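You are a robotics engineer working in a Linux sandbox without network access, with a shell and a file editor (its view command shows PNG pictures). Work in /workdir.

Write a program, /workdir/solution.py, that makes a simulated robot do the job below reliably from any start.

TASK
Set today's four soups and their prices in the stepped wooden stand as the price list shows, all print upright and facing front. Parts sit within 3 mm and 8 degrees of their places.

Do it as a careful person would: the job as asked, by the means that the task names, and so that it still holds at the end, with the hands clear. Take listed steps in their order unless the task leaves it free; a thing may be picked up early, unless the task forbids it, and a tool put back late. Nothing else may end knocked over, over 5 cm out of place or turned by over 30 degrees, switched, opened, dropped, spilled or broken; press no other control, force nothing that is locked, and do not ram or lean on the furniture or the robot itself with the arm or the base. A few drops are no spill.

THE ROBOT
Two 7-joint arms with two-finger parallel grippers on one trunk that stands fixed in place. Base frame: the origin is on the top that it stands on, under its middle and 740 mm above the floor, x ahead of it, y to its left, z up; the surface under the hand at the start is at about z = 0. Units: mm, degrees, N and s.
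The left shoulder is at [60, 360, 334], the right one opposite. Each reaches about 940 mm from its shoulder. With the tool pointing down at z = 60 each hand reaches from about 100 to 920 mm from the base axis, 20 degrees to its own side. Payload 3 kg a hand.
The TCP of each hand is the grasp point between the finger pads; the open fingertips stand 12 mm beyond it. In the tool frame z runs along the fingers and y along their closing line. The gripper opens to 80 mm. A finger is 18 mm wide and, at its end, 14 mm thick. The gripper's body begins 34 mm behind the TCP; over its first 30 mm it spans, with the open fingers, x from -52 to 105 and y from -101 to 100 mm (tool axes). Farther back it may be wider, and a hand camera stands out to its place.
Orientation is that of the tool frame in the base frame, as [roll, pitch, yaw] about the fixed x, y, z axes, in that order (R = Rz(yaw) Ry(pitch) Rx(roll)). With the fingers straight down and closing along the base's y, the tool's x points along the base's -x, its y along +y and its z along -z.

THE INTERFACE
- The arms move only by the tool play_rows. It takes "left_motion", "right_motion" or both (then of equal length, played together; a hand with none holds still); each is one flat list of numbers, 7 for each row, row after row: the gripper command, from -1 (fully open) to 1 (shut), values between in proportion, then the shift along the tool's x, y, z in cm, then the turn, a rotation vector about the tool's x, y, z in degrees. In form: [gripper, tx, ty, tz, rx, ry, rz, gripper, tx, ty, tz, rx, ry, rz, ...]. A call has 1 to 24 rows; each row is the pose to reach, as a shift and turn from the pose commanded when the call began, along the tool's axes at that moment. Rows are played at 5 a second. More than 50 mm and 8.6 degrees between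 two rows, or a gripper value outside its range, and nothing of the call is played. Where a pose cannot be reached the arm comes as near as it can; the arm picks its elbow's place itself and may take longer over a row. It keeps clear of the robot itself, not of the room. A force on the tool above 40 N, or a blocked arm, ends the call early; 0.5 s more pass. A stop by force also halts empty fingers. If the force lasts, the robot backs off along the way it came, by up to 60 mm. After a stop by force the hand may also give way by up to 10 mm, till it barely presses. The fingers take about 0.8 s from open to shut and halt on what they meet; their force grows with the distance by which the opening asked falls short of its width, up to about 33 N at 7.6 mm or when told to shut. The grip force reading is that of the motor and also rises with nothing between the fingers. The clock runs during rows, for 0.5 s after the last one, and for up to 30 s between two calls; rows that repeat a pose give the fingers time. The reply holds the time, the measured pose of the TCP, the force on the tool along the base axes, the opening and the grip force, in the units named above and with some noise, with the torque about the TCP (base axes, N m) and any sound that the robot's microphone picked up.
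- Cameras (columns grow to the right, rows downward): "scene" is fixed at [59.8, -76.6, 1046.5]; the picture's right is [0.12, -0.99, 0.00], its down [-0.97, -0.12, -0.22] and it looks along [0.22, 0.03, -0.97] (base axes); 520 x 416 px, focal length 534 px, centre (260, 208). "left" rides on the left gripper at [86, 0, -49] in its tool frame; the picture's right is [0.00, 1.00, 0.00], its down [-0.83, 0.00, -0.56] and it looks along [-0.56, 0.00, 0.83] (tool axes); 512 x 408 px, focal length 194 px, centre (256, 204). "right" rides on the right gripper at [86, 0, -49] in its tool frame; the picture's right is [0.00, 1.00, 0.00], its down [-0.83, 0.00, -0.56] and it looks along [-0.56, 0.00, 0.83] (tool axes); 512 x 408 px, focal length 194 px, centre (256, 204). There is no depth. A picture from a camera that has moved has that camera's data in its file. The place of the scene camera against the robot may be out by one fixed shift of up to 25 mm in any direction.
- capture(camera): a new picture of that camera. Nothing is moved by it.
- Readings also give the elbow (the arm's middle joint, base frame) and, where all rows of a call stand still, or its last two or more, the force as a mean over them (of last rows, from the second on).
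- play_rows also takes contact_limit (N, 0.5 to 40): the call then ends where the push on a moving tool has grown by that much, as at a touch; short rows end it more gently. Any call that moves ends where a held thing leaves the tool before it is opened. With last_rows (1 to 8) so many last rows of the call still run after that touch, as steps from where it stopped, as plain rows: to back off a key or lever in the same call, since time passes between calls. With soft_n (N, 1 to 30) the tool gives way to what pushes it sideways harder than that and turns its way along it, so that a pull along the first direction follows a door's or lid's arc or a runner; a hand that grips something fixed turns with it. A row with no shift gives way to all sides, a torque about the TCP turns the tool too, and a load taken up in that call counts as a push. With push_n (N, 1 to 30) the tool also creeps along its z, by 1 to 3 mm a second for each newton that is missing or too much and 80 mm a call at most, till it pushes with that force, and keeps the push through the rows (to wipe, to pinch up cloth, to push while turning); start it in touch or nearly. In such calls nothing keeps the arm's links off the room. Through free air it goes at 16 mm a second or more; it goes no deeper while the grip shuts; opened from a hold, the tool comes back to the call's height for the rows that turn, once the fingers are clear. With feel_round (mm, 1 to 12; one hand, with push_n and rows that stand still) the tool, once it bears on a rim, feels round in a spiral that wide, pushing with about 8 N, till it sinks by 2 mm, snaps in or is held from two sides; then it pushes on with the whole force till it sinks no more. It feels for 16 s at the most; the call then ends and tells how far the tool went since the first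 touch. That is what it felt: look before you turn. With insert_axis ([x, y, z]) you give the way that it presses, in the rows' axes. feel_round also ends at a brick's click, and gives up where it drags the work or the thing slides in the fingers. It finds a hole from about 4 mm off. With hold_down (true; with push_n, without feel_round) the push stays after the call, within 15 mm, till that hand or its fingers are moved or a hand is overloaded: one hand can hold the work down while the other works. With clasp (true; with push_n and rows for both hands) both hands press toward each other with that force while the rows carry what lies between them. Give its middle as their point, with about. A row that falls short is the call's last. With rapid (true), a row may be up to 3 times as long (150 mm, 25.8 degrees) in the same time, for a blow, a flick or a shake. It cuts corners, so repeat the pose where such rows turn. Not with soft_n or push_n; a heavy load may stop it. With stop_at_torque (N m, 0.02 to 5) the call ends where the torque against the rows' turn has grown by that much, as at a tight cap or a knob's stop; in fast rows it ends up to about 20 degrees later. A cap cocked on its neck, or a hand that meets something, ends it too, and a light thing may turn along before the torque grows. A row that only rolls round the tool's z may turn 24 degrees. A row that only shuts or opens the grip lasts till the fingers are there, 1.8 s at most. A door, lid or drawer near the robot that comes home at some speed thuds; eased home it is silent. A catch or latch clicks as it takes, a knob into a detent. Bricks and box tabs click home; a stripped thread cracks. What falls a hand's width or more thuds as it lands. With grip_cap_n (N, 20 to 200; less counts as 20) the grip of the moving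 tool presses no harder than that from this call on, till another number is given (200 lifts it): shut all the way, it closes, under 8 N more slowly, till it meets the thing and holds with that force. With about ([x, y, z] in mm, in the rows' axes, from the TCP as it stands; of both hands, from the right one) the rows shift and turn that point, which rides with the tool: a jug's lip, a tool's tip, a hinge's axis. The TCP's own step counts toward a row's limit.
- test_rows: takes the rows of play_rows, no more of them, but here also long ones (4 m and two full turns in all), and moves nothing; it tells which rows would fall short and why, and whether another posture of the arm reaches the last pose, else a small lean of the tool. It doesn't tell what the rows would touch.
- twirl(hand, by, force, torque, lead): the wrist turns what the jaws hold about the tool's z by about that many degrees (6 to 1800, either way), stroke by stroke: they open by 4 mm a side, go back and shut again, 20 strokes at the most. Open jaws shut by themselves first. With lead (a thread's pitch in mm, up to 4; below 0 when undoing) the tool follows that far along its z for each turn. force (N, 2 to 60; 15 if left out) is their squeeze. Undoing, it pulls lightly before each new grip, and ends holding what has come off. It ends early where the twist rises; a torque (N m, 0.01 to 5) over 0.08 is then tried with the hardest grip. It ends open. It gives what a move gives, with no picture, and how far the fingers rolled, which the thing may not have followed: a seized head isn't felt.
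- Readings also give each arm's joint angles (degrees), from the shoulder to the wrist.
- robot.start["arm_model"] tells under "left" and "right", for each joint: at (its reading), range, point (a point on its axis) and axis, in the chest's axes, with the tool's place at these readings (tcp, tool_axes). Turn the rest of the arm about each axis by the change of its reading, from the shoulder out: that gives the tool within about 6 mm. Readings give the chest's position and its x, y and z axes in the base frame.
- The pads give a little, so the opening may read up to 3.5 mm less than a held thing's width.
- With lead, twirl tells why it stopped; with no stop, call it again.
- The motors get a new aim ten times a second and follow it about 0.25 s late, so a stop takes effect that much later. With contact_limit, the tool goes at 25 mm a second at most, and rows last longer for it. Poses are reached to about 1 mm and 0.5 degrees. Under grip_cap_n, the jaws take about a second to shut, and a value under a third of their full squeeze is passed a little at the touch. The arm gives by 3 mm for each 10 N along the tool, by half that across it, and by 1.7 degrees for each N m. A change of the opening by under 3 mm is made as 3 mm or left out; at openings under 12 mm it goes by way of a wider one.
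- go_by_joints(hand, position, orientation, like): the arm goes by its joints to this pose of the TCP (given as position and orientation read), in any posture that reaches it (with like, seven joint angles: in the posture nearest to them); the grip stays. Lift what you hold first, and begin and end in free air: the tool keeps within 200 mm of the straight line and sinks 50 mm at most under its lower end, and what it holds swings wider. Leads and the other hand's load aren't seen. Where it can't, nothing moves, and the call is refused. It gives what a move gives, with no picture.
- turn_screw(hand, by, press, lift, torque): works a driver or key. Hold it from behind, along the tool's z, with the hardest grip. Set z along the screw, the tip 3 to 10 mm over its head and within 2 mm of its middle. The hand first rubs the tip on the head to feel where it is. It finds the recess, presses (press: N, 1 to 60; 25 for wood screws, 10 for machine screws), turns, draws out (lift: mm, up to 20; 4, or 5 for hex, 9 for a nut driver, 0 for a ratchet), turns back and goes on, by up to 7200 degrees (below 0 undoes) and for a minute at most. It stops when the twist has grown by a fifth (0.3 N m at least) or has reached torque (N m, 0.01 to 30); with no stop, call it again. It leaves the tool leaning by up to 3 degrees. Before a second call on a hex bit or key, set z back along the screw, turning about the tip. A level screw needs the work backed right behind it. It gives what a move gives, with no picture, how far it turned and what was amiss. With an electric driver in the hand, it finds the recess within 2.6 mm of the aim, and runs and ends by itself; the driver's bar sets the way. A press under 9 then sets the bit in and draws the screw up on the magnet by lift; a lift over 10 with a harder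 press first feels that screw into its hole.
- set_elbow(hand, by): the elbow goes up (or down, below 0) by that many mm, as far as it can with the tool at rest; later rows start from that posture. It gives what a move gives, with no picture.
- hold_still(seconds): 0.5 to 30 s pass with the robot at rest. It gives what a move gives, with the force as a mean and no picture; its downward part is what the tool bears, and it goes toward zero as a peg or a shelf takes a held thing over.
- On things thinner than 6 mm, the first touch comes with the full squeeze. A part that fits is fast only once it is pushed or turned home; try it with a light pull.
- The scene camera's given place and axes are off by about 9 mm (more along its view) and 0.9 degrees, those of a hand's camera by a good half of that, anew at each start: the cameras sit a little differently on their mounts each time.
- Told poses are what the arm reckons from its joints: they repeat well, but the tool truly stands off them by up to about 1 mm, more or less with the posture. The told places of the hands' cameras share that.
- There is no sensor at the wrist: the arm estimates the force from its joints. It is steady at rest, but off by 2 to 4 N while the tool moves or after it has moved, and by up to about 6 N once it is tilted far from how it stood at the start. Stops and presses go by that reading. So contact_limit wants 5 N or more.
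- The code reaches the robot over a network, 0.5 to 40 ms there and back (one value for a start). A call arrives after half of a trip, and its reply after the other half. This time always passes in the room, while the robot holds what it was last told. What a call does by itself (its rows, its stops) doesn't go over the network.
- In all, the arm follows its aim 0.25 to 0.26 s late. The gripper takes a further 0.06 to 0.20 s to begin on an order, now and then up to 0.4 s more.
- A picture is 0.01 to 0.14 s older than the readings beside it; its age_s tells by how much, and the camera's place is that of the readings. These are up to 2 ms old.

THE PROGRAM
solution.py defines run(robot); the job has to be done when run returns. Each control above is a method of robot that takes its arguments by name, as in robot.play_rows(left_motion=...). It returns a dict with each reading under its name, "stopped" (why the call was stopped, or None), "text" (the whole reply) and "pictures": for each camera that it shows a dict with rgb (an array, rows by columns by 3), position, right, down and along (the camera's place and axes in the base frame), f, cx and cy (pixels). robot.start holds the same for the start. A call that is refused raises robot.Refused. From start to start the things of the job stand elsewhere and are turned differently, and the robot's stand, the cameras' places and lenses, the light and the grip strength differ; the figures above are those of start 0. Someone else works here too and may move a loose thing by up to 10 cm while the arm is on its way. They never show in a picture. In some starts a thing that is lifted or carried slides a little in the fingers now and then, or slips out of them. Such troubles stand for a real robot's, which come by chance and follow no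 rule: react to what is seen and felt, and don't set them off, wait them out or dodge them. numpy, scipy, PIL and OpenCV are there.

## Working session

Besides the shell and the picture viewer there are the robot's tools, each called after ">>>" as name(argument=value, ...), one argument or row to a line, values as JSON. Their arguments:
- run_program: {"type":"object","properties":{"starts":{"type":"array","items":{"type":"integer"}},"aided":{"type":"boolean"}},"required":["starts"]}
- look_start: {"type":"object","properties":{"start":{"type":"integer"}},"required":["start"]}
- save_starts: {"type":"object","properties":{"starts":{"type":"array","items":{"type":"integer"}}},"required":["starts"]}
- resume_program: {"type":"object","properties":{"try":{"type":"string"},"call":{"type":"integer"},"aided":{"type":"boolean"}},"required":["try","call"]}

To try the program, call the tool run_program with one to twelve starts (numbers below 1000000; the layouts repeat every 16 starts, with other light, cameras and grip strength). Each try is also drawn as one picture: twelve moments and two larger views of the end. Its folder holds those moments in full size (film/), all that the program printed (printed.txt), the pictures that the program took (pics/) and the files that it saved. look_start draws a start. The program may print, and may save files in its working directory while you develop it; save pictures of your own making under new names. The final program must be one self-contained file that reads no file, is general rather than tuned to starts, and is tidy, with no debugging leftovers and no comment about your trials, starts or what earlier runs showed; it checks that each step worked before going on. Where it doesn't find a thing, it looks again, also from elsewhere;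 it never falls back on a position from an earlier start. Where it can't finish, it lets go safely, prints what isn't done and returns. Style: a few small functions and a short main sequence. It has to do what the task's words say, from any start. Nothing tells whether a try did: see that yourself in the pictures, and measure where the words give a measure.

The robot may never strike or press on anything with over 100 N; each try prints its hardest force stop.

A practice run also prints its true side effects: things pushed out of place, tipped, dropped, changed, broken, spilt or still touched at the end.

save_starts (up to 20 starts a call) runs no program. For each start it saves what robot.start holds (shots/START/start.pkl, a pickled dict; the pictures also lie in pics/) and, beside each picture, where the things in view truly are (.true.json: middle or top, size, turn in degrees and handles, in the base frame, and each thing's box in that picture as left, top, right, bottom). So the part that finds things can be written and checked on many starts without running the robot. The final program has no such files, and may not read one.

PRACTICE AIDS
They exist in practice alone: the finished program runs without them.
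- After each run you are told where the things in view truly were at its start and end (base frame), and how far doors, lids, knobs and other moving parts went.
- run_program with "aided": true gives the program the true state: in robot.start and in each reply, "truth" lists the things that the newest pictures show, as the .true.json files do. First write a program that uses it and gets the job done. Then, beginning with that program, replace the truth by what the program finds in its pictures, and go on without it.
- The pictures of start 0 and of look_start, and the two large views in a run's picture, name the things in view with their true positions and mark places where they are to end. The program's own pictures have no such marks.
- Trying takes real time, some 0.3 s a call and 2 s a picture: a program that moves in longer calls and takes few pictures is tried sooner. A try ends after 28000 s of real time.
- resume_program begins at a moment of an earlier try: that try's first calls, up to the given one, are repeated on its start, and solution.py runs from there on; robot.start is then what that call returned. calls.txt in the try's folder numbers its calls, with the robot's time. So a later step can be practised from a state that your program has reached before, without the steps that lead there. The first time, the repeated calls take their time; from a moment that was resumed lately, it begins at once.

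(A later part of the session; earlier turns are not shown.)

>>> run_program(
  starts=[128,130,132,134,137,138,141,142],
)

```text
start 128: the program ran to its end; ended at 2158 s after 1225 calls; force stops 0; side effects: none; picture: runs/033_start128/film.png
truly, at the start (base frame, mm): price stand middle [237.0, -7.0, 44.0], turned -177.0 degrees; clam chowder name bar middle [150.0, 207.0, 18.0], turned 81.0 degrees; number two block middle [88.0, -213.0, 18.0], turned -111.0 degrees; number nine block middle [517.0, -345.0, 18.0], turned 124.0 degrees; number nine block middle [358.0, -356.0, 18.0], turned 164.0 degrees; tomato basil name bar middle [294.0, 262.0, 18.0], turned -88.0 degrees; number eight block middle [381.0, -169.0, 18.0], turned -57.0 degrees; number four block middle [327.0, -277.0, 18.0], turned 93.0 degrees; number nine block middle [446.0, -334.0, 18.0], turned -149.0 degrees; tortilla name bar middle [508.0, 236.0, 18.0], turned -30.0 degrees; number one block middle [493.0, -247.0, 18.0], turned -114.0 degrees; number zero block middle [324.0, -160.0, 18.0], turned -66.0 degrees; number four block middle [218.0, -274.0, 18.0], turned -86.0 degrees; number nine block middle [217.0, -232.0, 18.0], turned -82.0 degrees; black bean name bar middle [461.0, 16.0, 18.0], turned -57.0 degrees; number nine block middle [372.0, -313.0, 18.0], turned -168.0 degrees
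truly, at the end (base frame, mm): price stand middle [237.0, -8.0, 44.0], turned -177.0 degrees; clam chowder name bar middle [320.0, -70.0, 91.0], turned -177.0 degrees; number one block middle [216.0, -76.0, 91.0], turned -177.0 degrees; number two block middle [186.0, -77.0, 91.0], turned -177.0 degrees; number nine block middle [142.0, -79.0, 91.0], turned -177.0 degrees; number nine block middle [107.0, 19.0, 51.0], turned -177.0 degrees; tomato basil name bar middle [317.0, -20.0, 71.0], turned -177.0 degrees; number eight block middle [183.0, -28.0, 71.0], turned -177.0 degrees; number four block middle [135.0, 71.0, 31.0], turned -177.0 degrees; number nine block middle [111.0, -31.0, 71.0], turned -177.0 degrees; tortilla name bar middle [315.0, 30.0, 51.0], turned -177.0 degrees; number one block middle [210.0, 24.0, 51.0], turned -177.0 degrees; number zero block middle [181.0, 23.0, 51.0], turned -177.0 degrees; number four block middle [140.0, -30.0, 71.0], turned -177.0 degrees; number nine block middle [113.0, -81.0, 91.0], turned -177.0 degrees; black bean name bar middle [312.0, 80.0, 31.0], turned -177.0 degrees
Looking again: a part did not stay where it was set down
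Looking again: a part did not stay where it was set down
rss 679 real 2330 cpu 447 pics 175

start 130: the program ran to its end; ended at 1837 s after 1114 calls; force stops 0; side effects: none; picture: runs/033_start130/film.png
truly, at the start (base frame, mm): price stand middle [358.0, -42.0, 44.0], turned -91.0 degrees; clam chowder name bar middle [279.0, 304.0, 18.0], turned -96.0 degrees; number one block middle [271.0, -434.0, 18.0], turned 99.0 degrees; number two block middle [173.0, -178.0, 18.0], turned 84.0 degrees; number nine block middle [219.0, -169.0, 18.0], turned -31.0 degrees; number nine block middle [294.0, -502.0, 18.0], turned 148.0 degrees; tomato basil name bar middle [118.0, -31.0, 18.0], turned -179.0 degrees; number four block middle [486.0, -532.0, 18.0], turned 113.0 degrees; number nine block middle [145.0, -462.0, 18.0], turned 166.0 degrees; tortilla name bar middle [401.0, 231.0, 18.0], turned -100.0 degrees; number one block middle [388.0, -313.0, 18.0], turned -125.0 degrees; number zero block middle [521.0, -328.0, 18.0], turned 137.0 degrees; number four block middle [151.0, -235.0, 18.0], turned -166.0 degrees; number nine block middle [189.0, -112.0, 18.0], turned 142.0 degrees; black bean name bar middle [161.0, 85.0, 18.0], turned 32.0 degrees; number nine block middle [146.0, 11.0, 18.0], turned -14.0 degrees
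truly, at the end (base frame, mm): price stand middle [358.0, -42.0, 44.0], turned -91.0 degrees; clam chowder name bar middle [426.0, 36.0, 91.0], turned -91.0 degrees; number one block middle [325.0, -66.0, 51.0], turned -91.0 degrees; number two block middle [425.0, -98.0, 91.0], turned -91.0 degrees; number nine block middle [273.0, -168.0, 31.0], turned -91.0 degrees; number nine block middle [423.0, -171.0, 91.0], turned -91.0 degrees; tomato basil name bar middle [377.0, 37.0, 71.0], turned -91.0 degrees; number eight block middle [374.0, -97.0, 71.0], turned -91.0 degrees; number four block middle [273.0, -138.0, 31.0], turned -91.0 degrees; number nine block middle [323.0, -169.0, 51.0], turned -91.0 degrees; tortilla name bar middle [327.0, 38.0, 51.0], turned -91.0 degrees; number one block middle [425.0, -68.0, 91.0], turned -91.0 degrees; number zero block middle [324.0, -96.0, 51.0], turned -91.0 degrees; number four block middle [323.0, -140.0, 51.0], turned -91.0 degrees; number nine block middle [274.0, -95.0, 31.0], turned -91.0 degrees; black bean name bar middle [276.0, 39.0, 31.0], turned -91.0 degrees
rss 700 real 1894 cpu 313 pics 163

start 132: the program ran to its end; ended at 4513 s after 2357 calls; force stops 1, the hardest at 40 N; side effects: pb other was pushed out of place; picture: runs/033_start132/film.png
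truly, at the start (base frame, mm): price stand middle [318.0, -64.0, 44.0], turned 86.0 degrees; clam chowder name bar middle [453.0, 252.0, 18.0], turned 95.0 degrees; number one block middle [294.0, -386.0, 18.0], turned -142.0 degrees; number two block middle [450.0, -356.0, 18.0], turned -120.0 degrees; number nine block middle [492.0, -347.0, 18.0], turned 131.0 degrees; number nine block middle [341.0, -372.0, 18.0], turned 138.0 degrees; tomato basil name bar middle [177.0, 206.0, 18.0], turned 142.0 degrees; number eight block middle [132.0, -458.0, 18.0], turned -168.0 degrees; number four block middle [343.0, -251.0, 18.0], turned -62.0 degrees; number nine block middle [256.0, -490.0, 18.0], turned -87.0 degrees; tortilla name bar middle [476.0, -22.0, 18.0], turned 76.0 degrees; number one block middle [185.0, -294.0, 18.0], turned -60.0 degrees; number zero block middle [389.0, -535.0, 18.0], turned -132.0 degrees; number four block middle [541.0, -311.0, 18.0], turned -63.0 degrees; number nine block middle [465.0, -232.0, 18.0], turned -90.0 degrees; black bean name bar middle [272.0, 237.0, 18.0], turned 98.0 degrees
truly, at the end (base frame, mm): price stand middle [318.0, -64.0, 44.0], turned 86.0 degrees; clam chowder name bar middle [245.0, -138.0, 91.0], turned 86.0 degrees; number one block middle [352.0, -41.0, 51.0], turned 86.0 degrees; number two block middle [255.0, -4.0, 91.0], turned 86.0 degrees; number nine block middle [410.0, 58.0, 31.0], turned 86.0 degrees; number nine block middle [310.0, 66.0, 71.0], turned 86.0 degrees; tomato basil name bar middle [295.0, -141.0, 71.0], turned 86.0 degrees; number eight block middle [305.0, -8.0, 71.0], turned 86.0 degrees; number four block middle [343.0, -251.0, 18.0], turned -62.0 degrees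; number nine block middle [405.0, -15.0, 31.0], turned 86.0 degrees; tortilla name bar middle [345.0, -145.0, 51.0], turned 86.0 degrees; number one block middle [253.0, -34.0, 91.0], turned 86.0 degrees; number zero block middle [355.0, -12.0, 51.0], turned 86.0 degrees; number four block middle [407.0, 28.0, 31.0], turned 86.0 degrees; number nine block middle [260.0, 69.0, 91.0], turned 86.0 degrees; black bean name bar middle [395.0, -148.0, 31.0], turned 86.0 degrees
Looking again: a part did not stay where it was set down
Looking again: a part did not stay where it was set down
Looking again: a part did not stay where it was set down
Looking again: time cap
Not done: step 2 pocket 4
rss 1012 real 4647 cpu 1262 pics 434

start 134: the program ran to its end; ended at 4189 s after 2183 calls; force stops 1, the hardest at 46 N; side effects: none; picture: runs/033_start134/film.png
truly, at the start (base frame, mm): price stand middle [337.0, 201.0, 44.0], turned -90.0 degrees; clam chowder name bar middle [411.0, 492.0, 18.0], turned 85.0 degrees; number one block middle [116.0, -26.0, 18.0], turned 153.0 degrees; number two block middle [110.0, 94.0, 18.0], turned 3.0 degrees; number nine block middle [352.0, -227.0, 18.0], turned 91.0 degrees; number nine block middle [438.0, -24.0, 18.0], turned -145.0 degrees; tomato basil name bar middle [148.0, 187.0, 18.0], turned -84.0 degrees; number eight block middle [356.0, -59.0, 18.0], turned -148.0 degrees; number four block middle [423.0, -88.0, 18.0], turned -43.0 degrees; number nine block middle [71.0, 164.0, 18.0], turned 78.0 degrees; tortilla name bar middle [305.0, 583.0, 18.0], turned 171.0 degrees; number one block middle [393.0, 7.0, 18.0], turned -29.0 degrees; number zero block middle [203.0, -103.0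, 18.0], turned 176.0 degrees; number four block middle [239.0, -263.0, 18.0], turned -9.0 degrees; number nine block middle [179.0, -158.0, 18.0], turned -41.0 degrees; number nine block middle [307.0, -84.0, 18.0], turned -168.0 degrees
truly, at the end (base frame, mm): price stand middle [337.0, 201.0, 44.0], turned -90.0 degrees; clam chowder name bar middle [405.0, 280.0, 91.0], turned -90.0 degrees; number one block middle [404.0, 176.0, 91.0], turned -90.0 degrees; number two block middle [404.0, 146.0, 91.0], turned -90.0 degrees; number nine block middle [354.0, 74.0, 71.0], turned -90.0 degrees; number nine block middle [404.0, 103.0, 91.0], turned -90.0 degrees; tomato basil name bar middle [355.0, 281.0, 71.0], turned -90.0 degrees; number eight block middle [354.0, 147.0, 71.0], turned -90.0 degrees; number four block middle [354.0, 103.0, 71.0], turned -91.0 degrees; number nine block middle [254.0, 147.0, 31.0], turned -90.0 degrees; tortilla name bar middle [305.0, 280.0, 51.0], turned -90.0 degrees; number one block middle [304.0, 177.0, 51.0], turned -91.0 degrees; number zero block middle [304.0, 147.0, 51.0], turned -90.0 degrees; number four block middle [254.0, 104.0, 31.0], turned -90.0 degrees; number nine block middle [304.0, 74.0, 51.0], turned -90.0 degrees; black bean name bar middle [255.0, 281.0, 31.0], turned -90.0 degrees
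Looking again: a part slipped out of the fingers
Looking again: a part slipped out of the fingers
Looking again: the fingers did not get a part free
Looking again: a part is no longer where it was
Looking again: a part is no longer where it was
Looking again: a part is no longer where it was
Looking again: a part slipped out of the fingers
Looking again: a part did not stay where it was set down
Looking again: no hand can get at a spare part
rss 794 real 5018 cpu 1594 pics 345

start 137: the program ran to its end; ended at 4520 s after 2203 calls; force stops 0; side effects: none; picture: runs/033_start137/film.png
truly, at the start (base frame, mm): price stand middle [363.0, 207.0, 44.0], turned 90.0 degrees; clam chowder name bar middle [234.0, 542.0, 18.0], turned 41.0 degrees; number one block middle [499.0, 171.0, 18.0], turned -38.0 degrees; number two block middle [447.0, -152.0, 18.0], turned 19.0 degrees; number nine block middle [359.0, -37.0, 18.0], turned 36.0 degrees; number nine block middle [155.0, 283.0, 18.0], turned 89.0 degrees; tomato basil name bar middle [210.0, 205.0, 18.0], turned -108.0 degrees; number eight block middle [256.0, -212.0, 18.0], turned 45.0 degrees; number four block middle [432.0, -37.0, 18.0], turned -44.0 degrees; number nine block middle [118.0, 203.0, 18.0], turned -20.0 degrees; tortilla name bar middle [527.0, 477.0, 18.0], turned 93.0 degrees; number one block middle [280.0, -5.0, 18.0], turned 144.0 degrees; number zero block middle [486.0, -25.0, 18.0], turned 120.0 degrees; number four block middle [101.0, 78.0, 18.0], turned 163.0 degrees; number nine block middle [197.0, -294.0, 18.0], turned 61.0 degrees; black bean name bar middle [434.0, 539.0, 18.0], turned -38.0 degrees
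truly, at the end (base frame, mm): price stand middle [363.0, 207.0, 44.0], turned 90.0 degrees; clam chowder name bar middle [234.0, 542.0, 18.0], turned 41.0 degrees; number one block middle [180.0, -107.0, 18.0], turned -102.0 degrees; number two block middle [447.0, -152.0, 18.0], turned 19.0 degrees; number nine block middle [359.0, -37.0, 18.0], turned 36.0 degrees; number nine block middle [155.0, 283.0, 18.0], turned 89.0 degrees; tomato basil name bar middle [426.0, -319.0, 18.0], turned 13.0 degrees; number eight block middle [256.0, -212.0, 18.0], turned 45.0 degrees; number four block middle [432.0, -37.0, 18.0], turned -44.0 degrees; number nine block middle [118.0, 203.0, 18.0], turned -20.0 degrees; tortilla name bar middle [527.0, 477.0, 18.0], turned 93.0 degrees; number one block middle [280.0, -5.0, 18.0], turned 144.0 degrees; number zero block middle [486.0, -25.0, 18.0], turned 120.0 degrees; number four block middle [446.0, 306.0, 31.0], turned 90.0 degrees; number nine block middle [446.0, 335.0, 31.0], turned 90.0 degrees; black bean name bar middle [424.0, 455.0, 8.0], turned -154.0 degrees
Looking again: a part slipped out of the fingers
Looking again: a part slipped out of the fingers
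Looking again: the fingers did not get a part free
Looking again: the fingers did not get a part free
Looking again: a part slipped out of the fingers
Looking again: a part slipped out of the fingers
Looking again: the fingers did not get a part free
Looking again: time cap
Not done: step 1 pocket 1, step 2 pocket 1, step 2 pocket 2, step 2 pocket 3, step 2 pocket 4, step 2 pocket 5, step 3 pocket 1, step 3 pocket 3, step 3 pocket 4, step 3 pocket 5, step 4 pocket 1, step 4 pocket 2, step 4 pocket 3, step 4 pocket 4, step 4 pocket 5
rss 849 real 4681 cpu 1263 pics 317

start 138: the program ran to its end; ended at 1690 s after 1073 calls; force stops 0; side effects: none; picture: runs/033_start138/film.png
truly, at the start (base frame, mm): price stand middle [387.0, 25.0, 44.0], turned 94.0 degrees; clam chowder name bar middle [390.0, 320.0, 18.0], turned -93.0 degrees; number one block middle [400.0, -175.0, 18.0], turned -46.0 degrees; number two block middle [132.0, -183.0, 18.0], turned 34.0 degrees; number nine block middle [115.0, -94.0, 18.0], turned -94.0 degrees; number nine block middle [356.0, -221.0, 18.0], turned 80.0 degrees; tomato basil name bar middle [261.0, 269.0, 18.0], turned 123.0 degrees; number eight block middle [238.0, 1.0, 18.0], turned -132.0 degrees; number four block middle [464.0, -271.0, 18.0], turned -64.0 degrees; number nine block middle [514.0, -288.0, 18.0], turned 61.0 degrees; tortilla name bar middle [470.0, 336.0, 18.0], turned 98.0 degrees; number one block middle [95.0, 14.0, 18.0], turned -38.0 degrees; number zero block middle [192.0, -280.0, 18.0], turned -53.0 degrees; number four block middle [254.0, -385.0, 18.0], turned 110.0 degrees; number nine block middle [498.0, -202.0, 18.0], turned 68.0 degrees; black bean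 name bar middle [104.0, 184.0, 18.0], turned -17.0 degrees
truly, at the end (base frame, mm): price stand middle [386.0, 25.0, 44.0], turned 94.0 degrees; clam chowder name bar middle [325.0, -58.0, 91.0], turned 94.0 degrees; number one block middle [418.0, 53.0, 51.0], turned 94.0 degrees; number two block middle [316.0, 76.0, 91.0], turned 94.0 degrees; number nine block middle [360.0, 152.0, 71.0], turned 94.0 degrees; number nine block middle [410.0, 155.0, 51.0], turned 94.0 degrees; tomato basil name bar middle [375.0, -54.0, 71.0], turned 94.0 degrees; number eight block middle [365.0, 79.0, 71.0], turned 94.0 degrees; number four block middle [362.0, 122.0, 71.0], turned 94.0 degrees; number nine block middle [465.0, 86.0, 31.0], turned 95.0 degrees; tortilla name bar middle [424.0, -51.0, 51.0], turned 94.0 degrees; number one block middle [318.0, 46.0, 91.0], turned 93.0 degrees; number zero block middle [415.0, 83.0, 51.0], turned 94.0 degrees; number four block middle [462.0, 129.0, 31.0], turned 94.0 degrees; number nine block middle [311.0, 149.0, 91.0], turned 94.0 degrees; black bean name bar middle [475.0, -48.0, 31.0], turned 94.0 degrees
rss 701 real 1753 cpu 271 pics 149

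start 141: the program ran to its end; ended at 2008 s after 1201 calls; force stops 0; side effects: none; picture: runs/033_start141/film.png
truly, at the start (base frame, mm): price stand middle [291.0, 179.0, 44.0], turned 94.0 degrees; clam chowder name bar middle [487.0, 500.0, 18.0], turned -127.0 degrees; number one block middle [143.0, 260.0, 18.0], turned -158.0 degrees; number two block middle [302.0, -47.0, 18.0], turned -32.0 degrees; number nine block middle [296.0, -132.0, 18.0], turned -129.0 degrees; number nine block middle [345.0, -102.0, 18.0], turned -70.0 degrees; tomato basil name bar middle [428.0, 367.0, 18.0], turned 92.0 degrees; number eight block middle [453.0, -14.0, 18.0], turned -80.0 degrees; number four block middle [409.0, -222.0, 18.0], turned 131.0 degrees; number nine block middle [-2.0, -113.0, 18.0], turned 171.0 degrees; tortilla name bar middle [211.0, 476.0, 18.0], turned -105.0 degrees; number one block middle [437.0, -61.0, 18.0], turned 27.0 degrees; number zero block middle [126.0, -32.0, 18.0], turned -92.0 degrees; number four block middle [438.0, 52.0, 18.0], turned -121.0 degrees; number nine block middle [207.0, -284.0, 18.0], turned 16.0 degrees; black bean name bar middle [371.0, 470.0, 18.0], turned 72.0 degrees
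truly, at the end (base frame, mm): price stand middle [291.0, 179.0, 44.0], turned 94.0 degrees; clam chowder name bar middle [230.0, 96.0, 91.0], turned 94.0 degrees; number one block middle [323.0, 207.0, 51.0], turned 93.0 degrees; number two block middle [221.0, 230.0, 91.0], turned 93.0 degrees; number nine block middle [317.0, 309.0, 51.0], turned 94.0 degrees; number nine block middle [366.0, 312.0, 31.0], turned 94.0 degrees; tomato basil name bar middle [280.0, 99.0, 71.0], turned 94.0 degrees; number eight block middle [271.0, 233.0, 71.0], turned 93.0 degrees; number four block middle [369.0, 282.0, 31.0], turned 93.0 degrees; number nine block middle [217.0, 303.0, 91.0], turned 94.0 degrees; tortilla name bar middle [330.0, 102.0, 51.0], turned 94.0 degrees; number one block middle [223.0, 201.0, 91.0], turned 94.0 degrees; number zero block middle [321.0, 236.0, 51.0], turned 93.0 degrees; number four block middle [319.0, 279.0, 51.0], turned 94.0 degrees; number nine block middle [218.0, 273.0, 91.0], turned 94.0 degrees; black bean name bar middle [379.0, 105.0, 31.0], turned 94.0 degrees
Looking again: a part has been swept out of a tight place
rss 563 real 2343 cpu 473 pics 156

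start 142: the program ran to its end; ended at 1510 s after 979 calls; force stops 3, the hardest at 40 N; side effects: none; picture: runs/033_start142/film.png
truly, at the start (base frame, mm): price stand middle [315.0, -63.0, 44.0], turned -89.0 degrees; clam chowder name bar middle [83.0, 161.0, 18.0], turned -1.0 degrees; number one block middle [130.0, -453.0, 18.0], turned -107.0 degrees; number two block middle [370.0, -545.0, 18.0], turned 104.0 degrees; number nine block middle [461.0, -177.0, 18.0], turned 23.0 degrees; number nine block middle [450.0, 98.0, 18.0], turned 157.0 degrees; tomato basil name bar middle [392.0, 243.0, 18.0], turned 100.0 degrees; number eight block middle [494.0, -310.0, 18.0], turned -121.0 degrees; number four block middle [488.0, 51.0, 18.0], turned 13.0 degrees; tortilla name bar middle [510.0, 220.0, 18.0], turned -4.0 degrees; number one block middle [300.0, -531.0, 18.0], turned -175.0 degrees; number zero block middle [405.0, -353.0, 18.0], turned -136.0 degrees; number four block middle [241.0, -331.0, 18.0], turned -12.0 degrees; number nine block middle [479.0, -228.0, 18.0], turned -125.0 degrees; number nine block middle [322.0, -272.0, 18.0], turned -107.0 degrees; number four block middle [209.0, -260.0, 18.0], turned 151.0 degrees
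truly, at the end (base frame, mm): price stand middle [315.0, -63.0, 44.0], turned -89.0 degrees; clam chowder name bar middle [380.0, 18.0, 91.0], turned -88.0 degrees; number one block middle [382.0, -86.0, 91.0], turned -89.0 degrees; number two block middle [383.0, -116.0, 91.0], turned -88.0 degrees; number nine block middle [384.0, -160.0, 91.0], turned -89.0 degrees; number nine block middle [335.0, -190.0, 71.0], turned -88.0 degrees; tomato basil name bar middle [330.0, 17.0, 71.0], turned -88.0 degrees; number eight block middle [333.0, -118.0, 71.0], turned -88.0 degrees; number four block middle [335.0, -160.0, 71.0], turned -89.0 degrees; number nine block middle [235.0, -193.0, 31.0], turned -87.0 degrees; tortilla name bar middle [280.0, 15.0, 51.0], turned -89.0 degrees; number one block middle [282.0, -89.0, 51.0], turned -88.0 degrees; number zero block middle [283.0, -118.0, 51.0], turned -88.0 degrees; number four block middle [284.0, -162.0, 51.0], turned -89.0 degrees; black bean name bar middle [229.0, 14.0, 31.0], turned -89.0 degrees; number nine block middle [285.0, -191.0, 51.0], turned -89.0 degrees
rss 587 real 1570 cpu 234 pics 135
```

```bash
cd /workdir; ls runs | tail -12; wc -l src/*.py
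```

```text
032_start123
032_start124
032_start125
032_start127
033_start128
033_start130
033_start132
033_start134
033_start137
033_start138
033_start141
033_start142
   155 src/a_geo.py
   147 src/b_arm.py
   243 src/c_see.py
   132 src/d_stand.py
   151 src/e_parts.py
   114 src/f_world.py
   261 src/g_rig.py
   131 src/h_survey.py
   123 src/h_trays.py
   258 src/i_plan.py
   163 src/j_handle.py
   227 src/k_job.py
  2105 total
```

```bash
cd /workdir; cut -c1-220 runs/033_start132/notes.txt | head -170
```

```text
 537  71 c309 survey parts 21 placed 0 matched 18 of 18 clutter 35 unread 1 lying cpu 136
 537  71 c309 relay right [131.5, -458.6, 18.0] [0.0, -0.0, 1.0] [320.0, -560.0, 18.0] 678.61 42.55
 574  72 c314 take 0.82 [-0.4, 0.1, -3.8] [2.0, -12.0, -35.0, 163.0, -13.0, 78.0, -14.0]
 584  72 c321 gripped 15 16.0 31.23 [-0.6, -0.5, 0.0, -0.3, 0.3, 0.3]
 597  72 c328 set [0.2, -0.3, -0.1]
 603  73 c334 stands False [-2.9, 0.9, -0.0, 0.0, -0.0, 147.8]
 603  73 c334 !!Trouble a part did not stay where it was set down [438, -462, 147] run/persevere/work/fill_next/relay/set_down
 687  82 c372 survey parts 21 placed 0 matched 18 of 18 clutter 38 unread 1 lying cpu 195
 687  82 c372 relay left [184.3, -294.2, 18.0] [-0.0, -0.0, 1.0] [390.0, -315.0, 18.0] 221.14 24.81
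 722  83 c379 take 0.7 [0.9, 0.1, -6.4] [24.0, 54.0, 59.0, 98.0, -39.0, 53.0, -60.0]
 733  83 c386 gripped 24 16.0 24.85 [-0.1, -0.4, 0.4, -0.0, 0.1, -0.1]
 747  83 c394 set [-0.7, 0.5, 0.2]
 754  84 c400 stands False [-0.6, -6.2, 0.0, -0.0, -0.0, 138.6]
 754  84 c400 !!Trouble a part did not stay where it was set down [383, -363, 168] run/persevere/work/fill_next/relay/set_down
 846  94 c445 survey parts 21 placed 0 matched 18 of 18 clutter 37 unread 0 lying cpu 249
 846  94 c445 == (0, 0) right [269.9, 235.5] 46.69 0.99
 873  95 c450 take 1.0 [1.7, 0.1, 0.1] [71.0, 27.0, -0.0, 109.0, 0.0, 44.0, -27.0]
 882  95 c455 gripped 16 16.0 16.0 [-0.1, 0.6, 0.5, 0.0, -0.1, -0.2]
 888  96 c460 aim 0.79 [0.2, 0.3, 0.2]
 895  97 c466 aim 0.51 [0.8, -0.0, -0.3]
 897  97 c470 insert [0.1, 0.1, -0.3, 0.3, 0.0, 0.2] [1.5, 0.2, 2.5]
 900  97 c471 wiggled [-0.1, 0.2, -0.4, 0.1, 0.0, 0.1] None
 905  98 c476 aim 0.88 [0.8, -0.2, -0.1]
 905  98 c476 seated [100.0, 0.2, 0.1, 0.3] [100.0, -0.0, 1.0, 0.8] [100.0, 0.3, 2.6, -0.6]
 905  98 c476 == (0, 2) right [255.6, -490.5] 246.56 0.99
 914  99 c480 take 0.96 [-0.8, 0.5, 6.0] [-25.0, -22.0, -3.0, 170.0, -14.0, 55.0, -15.0]
 922  99 c485 gripped 24 24.0 24.0 [-0.3, -0.2, -0.0, 0.4, -0.0, 0.1]
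 932 100 c491 aim 0.9 [-0.6, 0.3, 0.0]
 939 101 c497 aim 0.86 [0.5, -0.3, -0.1]
 941 101 c501 insert [0.2, 0.7, 0.8, 0.1, -0.2, 0.0] [0.9, 1.2, 2.4]
 941 101 c502 STOP play_rows stopped in row 1 (right hand): the force on the tool passed its limit at 40 N (the readings are from [233.5, 359.9, 974.5] [404.1, -15.6, 42.3]
 946 102 c506 aim 0.95 [-0.3, 0.1, 0.1]
 946 102 c506 seated [75.0, 0.3, 0.4, -1.3] [45.8, 2.5, 3.8, 17.7] [25.0, -1.4, 3.7, -21.7]
 946 102 c506 relay right [540.8, -309.9, 18.0] [-0.0, 0.0, 1.0] [495.0, -420.0, 18.0] 143.98 16.53
 954 103 c511 take 1.0 [-0.1, -0.0, -1.9] [-19.0, 5.0, 24.0, 148.0, 9.0, 17.0, -32.0]
 962 103 c516 gripped 24 24.0 24.0 [0.0, -0.0, -0.4, 0.1, 0.0, -0.1]
 976 103 c523 set [0.4, 0.1, 0.3]
 983 104 c529 stands True [1.1, 0.8, -0.0, -0.0, 0.0, 2.2]
 983 104 c529 == (0, 3) right [495.1, -421.3] 47.5 1.0
 988 105 c533 take 0.94 [0.5, -0.4, -1.9] [9.0, 0.0, -17.0, 149.0, 0.0, 30.0, 111.0]
 996 105 c538 gripped 16 16.0 16.0 [0.4, -1.2, 0.5, -0.1, -0.1, -0.1]
1006 106 c544 aim 0.96 [0.5, 0.3, -0.2]
1012 107 c550 aim 0.83 [0.6, 0.2, 0.1]
1015 107 c554 insert [1.5, -0.2, 0.1, -0.0, -0.4, -0.1] [2.9, 4.1, 1.8]
1019 108 c559 aim 0.96 [-0.3, -0.3, -0.0]
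1019 108 c559 seated [67.5, -0.3, 0.3, -0.2] [67.3, 0.7, 5.2, 21.1] [37.5, -0.3, 4.4, -20.4]
1019 108 c559 == (0, 4) right [491.3, -346.4] 97.49 0.99
1026 109 c564 take 1.0 [0.6, 0.0, -0.0] [12.0, -1.0, -10.0, 150.0, -0.0, 30.0, -130.0]
1034 109 c569 gripped 16 16.0 16.0 [0.7, -0.2, 0.1, -0.1, -0.0, -0.1]
1042 110 c575 aim 0.93 [0.1, 0.5, -0.1]
1048 111 c581 aim 0.89 [0.2, 0.2, 0.0]
1051 111 c585 insert [0.0, -0.3, 0.1, -0.2, -0.1, 0.2] [2.6, 0.6, 8.0]
1056 112 c590 aim 0.93 [-0.6, -0.3, -0.1]
1056 112 c590 seated [100.0, -0.3, 0.2, 0.1] [80.6, -0.7, 3.8, 19.2] [88.1, 1.2, 5.2, -17.8]
1056 112 c590 == (1, 2) right [388.3, -536.7] 41.28 0.99
1063 113 c595 take 1.0 [-1.0, -0.7, -1.2] [-23.0, -9.0, -5.0, 161.0, -2.0, 28.0, 103.0]
1071 113 c600 gripped 16 16.0 16.0 [-0.2, -0.1, -0.0, -0.1, -0.1, 0.1]
1081 114 c606 aim 0.9 [0.3, -0.2, 0.1]
1087 115 c612 aim 0.82 [0.4, 0.2, -0.0]
1090 115 c616 insert [0.9, -0.1, 0.1, -0.4, -0.1, -0.2] [1.0, 1.7, 2.4]
1094 116 c621 aim 0.88 [-0.2, -0.1, 0.1]
1094 116 c621 seated [87.5, -0.3, -0.4, 0.3] [71.4, 0.8, 5.1, 20.5] [57.5, -2.1, 3.5, -20.2]
1094 116 c621 == (1, 1) left [293.1, -386.1] 128.26 0.99
1109 117 c628 take 0.96 [0.7, 0.4, 2.0] [64.0, 54.0, 10.0, 64.0, 4.0, 59.0, 104.0]
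1119 117 c633 gripped 16 16.0 16.0 [-0.2, -0.8, -0.8, -0.2, 0.2, -0.2]
1128 118 c639 aim 0.77 [-0.6, -2.1, 0.0]
1133 119 c645 aim 0.62 [-0.1, -0.0, -0.2]
1135 119 c649 insert [0.6, 0.0, 8.1, 0.1, 0.0, -0.2] [0.6, 0.7, 2.7]
1140 119 c650 felt [0.9, 1.2, -0.2, -0.0, 0.0, 0.5] stopped in row 4 (left hand): it sank and bears again, or is held from two sides
1144 120 c655 aim 0.75 [0.2, 0.0, 0.1]
1144 120 c655 seated [84.4, -0.1, 0.2, 0.4] [73.8, -1.7, 5.2, 17.8] [75.0, 1.2, 2.6, -21.9]
1144 120 c655 relay left [474.8, -22.2, 18.0] [-0.0, -0.0, 1.0] [530.0, 385.0, 18.0] 130.66 5.98
1151 121 c659 take 0.89 [1.2, -1.9, 0.0] [51.0, 16.0, -7.0, 127.0, -4.0, 34.0, -72.0]
1159 121 c664 gripped 15 16.0 24.37 [-0.5, -0.1, 0.2, 0.1, 0.1, -0.1]
1173 121 c672 set [-0.5, -0.6, 0.1]
1181 122 c678 stands True [-1.4, 0.9, -0.0, -0.0, 0.0, -0.1]
1181 122 c678 == (1, 0) left [531.5, 384.1] 37.86 0.91
1186 123 c682 take 1.0 [1.3, 0.7, 0.1] [-3.0, 5.0, 0.0, 143.0, -0.0, 32.0, -2.0]
1194 123 c687 gripped 16 16.0 16.0 [-0.0, -0.5, 0.0, -0.3, -0.2, -0.0]
1202 124 c693 aim 0.74 [-0.7, -0.3, 0.0]
1208 125 c699 aim 0.68 [0.1, -0.3, 0.2]
1210 125 c703 insert [-1.0, -0.1, 8.9, 0.2, 0.1, -0.0] [-1.2, 2.4, 0.5]
1219 125 c704 felt [2.3, 1.6, -0.1, -0.0, -0.6, -0.4] stopped in row 4 (left hand): it sank and bears again, or is held from two sides
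1221 125 c705 wiggled [1.6, 1.6, -0.2, -0.0, -0.3, -0.4] None
1227 126 c710 aim 0.71 [0.1, 0.5, -0.1]
1227 126 c710 seated [97.8, 1.4, 0.9, -0.8] [92.3, 0.7, 4.5, 2.3] [87.2, 0.9, 2.6, -3.3]
1227 126 c710 relay left [290.4, -319.5, 18.0] [0.0, 0.0, 1.0] [250.0, -350.0, 18.0] 81.06 53.39
1236 127 c715 take 0.73 [1.0, 0.5, -0.8] [51.0, 36.0, 21.0, 105.0, -11.0, 18.0, -193.0]
1245 127 c720 gripped 16 16.0 16.0 [0.5, -0.0, -0.4, 0.0, 0.1, -0.1]
1268 127 c732 set [-0.1, -0.1, 0.3]
1274 128 c738 stands True [0.1, -0.1, -0.0, -0.0, 0.0, -0.1]
1283 129 c744 relay left [265.2, -269.5, 18.0] [-0.0, -0.0, 1.0] [320.0, -315.0, 18.0] 133.44 27.52
1296 130 c751 take 0.62 [-1.4, 1.0, 12.7] [40.0, 48.0, 40.0, 82.0, -34.0, 74.0, -184.0]
1306 130 c758 gripped 24 24.0 24.0 [0.3, -0.2, -0.1, 0.5, 0.2, -0.1]
1320 130 c766 set [0.6, -0.3, -0.4]
1327 131 c772 stands False [-2.2, -2.3, -0.0, 0.0, -0.0, 13.1]
1327 131 c772 !!Trouble a part did not stay where it was set down [240, -293, 203] run/persevere/work/fill_next/relay/set_down
1405 140 c816 inspect (0, 0) 2.61 0.31
1405 140 c816 inspect (0, 2) 1.89 0.36
1405 140 c816 inspect (0, 3) 1.69 0.34
1405 140 c816 inspect (0, 4) 1.86 0.27
1405 140 c816 inspect (1, 2) 1.77 0.09
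1405 140 c816 inspect (1, 1) 1.68 0.12
1405 140 c816 inspect (1, 0) 2.12 0.18
1589 152 c884 stray False [406.0, -184.0, 32.0] [407.4, -183.5, 40.0] [0.1, -0.0, -1.0] 0.0 0.23 0.01 False
1610 157 c899 stray False [410.0, -132.0, 32.0] [397.3, -139.9, 60.6] [1.0, 0.1, 0.0] 0.0 0.16 0.01 False
1627 159 c909 !!NoWay go_by_joints was refused: it found no way there; nothing moved [502, -86, 160] travel/rest/travel/hop/go_to/call
1655 162 c925 stray False [416.0, -102.0, 8.0] [412.8, -106.6, 35.1] [-1.0, 0.0, 0.0] 0.06 0.23 0.04 False
1655 162 c925 survey parts 14 placed 7 matched 10 of 11 clutter 35 unread 0 lying cpu 371
1655 162 c925 == (1, 4) right [144.4, -529.8] 258.53 1.0
1668 163 c930 take 0.92 [1.2, -0.2, -1.2] [-63.0, -22.0, -10.0, 170.0, 6.0, 65.0, 11.0]
1676 163 c935 gripped 24 24.0 24.0 [0.1, 0.0, 0.3, -0.3, -0.1, -0.3]
1687 164 c942 aim 0.9 [1.5, -0.6, 0.1]
1693 165 c948 aim 0.77 [-0.2, 0.5, -0.1]
1696 165 c952 insert [0.1, -0.9, 0.4, -0.2, -0.0, 0.3] [0.3, 1.2, 1.3]
1700 166 c957 aim 0.92 [0.1, -0.5, 0.1]
1700 166 c957 seated [95.0, -0.4, -0.3, 0.6] [36.7, 0.4, 3.9, 22.4] [30.6, -1.2, 3.8, -22.0]
1777 175 c998 inspect (0, 0) 2.64 0.31
1777 175 c998 inspect (0, 2) 1.84 0.35
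1777 175 c998 inspect (0, 3) 1.65 0.35
1777 175 c998 inspect (0, 4) 1.84 0.27
1777 175 c998 inspect (1, 2) 1.77 0.09
1777 175 c998 inspect (1, 1) 1.69 0.16
1777 175 c998 inspect (1, 0) 2.14 0.19
1777 175 c998 inspect (1, 4) 1.76 0.52
1889 183 c1038 stray False [410.0, -168.0, 8.0] [412.4, -162.1, 42.2] [-0.0, -0.2, 1.0] 0.0 0.08 0.01 False
1939 188 c1065 stray False [414.0, -110.0, 8.0] [415.3, -147.6, 38.3] [0.9, -0.3, 0.3] 0.02 0.07 0.03 False
1982 193 c1091 stray False [408.0, -198.0, 8.0] [408.7, -177.3, 42.9] [0.1, -0.0, 1.0] 0.01 0.08 0.02 False
1982 193 c1091 survey parts 13 placed 8 matched 9 of 10 clutter 33 unread 0 lying cpu 453
2075 203 c1137 inspect (0, 0) 2.61 0.33
2075 203 c1137 inspect (0, 2) 1.83 0.37
2075 203 c1137 inspect (0, 3) 1.71 0.34
2075 203 c1137 inspect (0, 4) 1.81 0.33
2075 203 c1137 inspect (1, 2) 1.73 0.12
2075 203 c1137 inspect (1, 1) 1.7 0.14
2075 203 c1137 inspect (1, 0) 2.11 0.19
2075 203 c1137 inspect (1, 4) 1.68 0.53
2202 212 c1185 stray False [408.0, -160.0, 32.0] [395.1, -153.5, 0.1] [-0.0, -1.0, -0.0] 0.0 0.0 0.0 False
2225 217 c1202 stray False [414.0, -108.0, 8.0] [415.0, -117.4, 34.5] [1.0, -0.1, 0.0] 0.06 0.06 0.04 False
2278 222 c1232 stray False [406.0, -190.0, 32.0] [390.8, -178.1, 61.1] [1.0, 0.0, -0.0] 0.0 0.23 0.0 False
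2278 222 c1232 survey parts 13 placed 8 matched 9 of 10 clutter 38 unread 0 lying cpu 540
2371 231 c1278 inspect (0, 0) 2.62 0.31
2371 231 c1278 inspect (0, 2) 1.89 0.34
2371 231 c1278 inspect (0, 3) 1.67 0.32
2371 231 c1278 inspect (0, 4) 1.83 0.26
2371 231 c1278 inspect (1, 2) 1.77 0.09
2371 231 c1278 inspect (1, 1) 1.72 0.14
2371 231 c1278 inspect (1, 0) 2.12 0.19
2371 231 c1278 inspect (1, 4) 1.74 0.48
2569 245 c1353 stray False [410.0, -172.0, 8.0] [409.0, -165.7, 43.8] [-0.5, 0.0, 0.8] 0.01 0.12 0.01 False
2613 250 c1377 stray False [414.0, -122.0, 8.0] [414.1, -109.9, 44.2] [0.6, 0.1, 0.8] 0.05 0.2 0.03 False
2656 255 c1402 stray False [408.0, -202.0, 8.0] [408.5, -181.1, 42.3] [-0.3, 0.0, 1.0] 0.01 0.16 0.01 False
2656 255 c1402 survey parts 13 placed 8 matched 9 of 10 clutter 35 unread 0 lying cpu 650
2741 264 c1444 inspect (0, 0) 2.63 0.31
2741 264 c1444 inspect (0, 2) 1.86 0.36
2741 264 c1444 inspect (0, 3) 1.63 0.35
2741 264 c1444 inspect (0, 4) 1.9 0.24
2741 264 c1444 inspect (1, 2) 1.72 0.11
2741 264 c1444 inspect (1, 1) 1.67 0.16
2741 264 c1444 inspect (1, 0) 2.14 0.18
2741 264 c1444 inspect (1, 4) 1.67 0.52
2929 278 c1515 stray False [410.0, -168.0, 8.0] [416.7, -173.4, 42.2] [0.3, -0.4, 0.9] 0.01 0.03 0.03 False
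2997 283 c1541 stray False [408.0, -198.0, 16.0] [389.6, -186.8, -0.0] [-0.0, -1.0, 0.0] 0.0 0.0 0.0 False
2997 283 c1541 survey parts 13 placed 8 matched 9 of 10 clutter 34 unread 0 lying cpu 773
3082 293 c1584 inspect (0, 0) 2.61 0.32
3082 293 c1584 inspect (0, 2) 1.87 0.35
3082 293 c1584 inspect (0, 3) 1.66 0.37
3082 293 c1584 inspect (0, 4) 1.86 0.26
3082 293 c1584 inspect (1, 2) 1.75 0.1
3082 293 c1584 inspect (1, 1) 1.66 0.16
```

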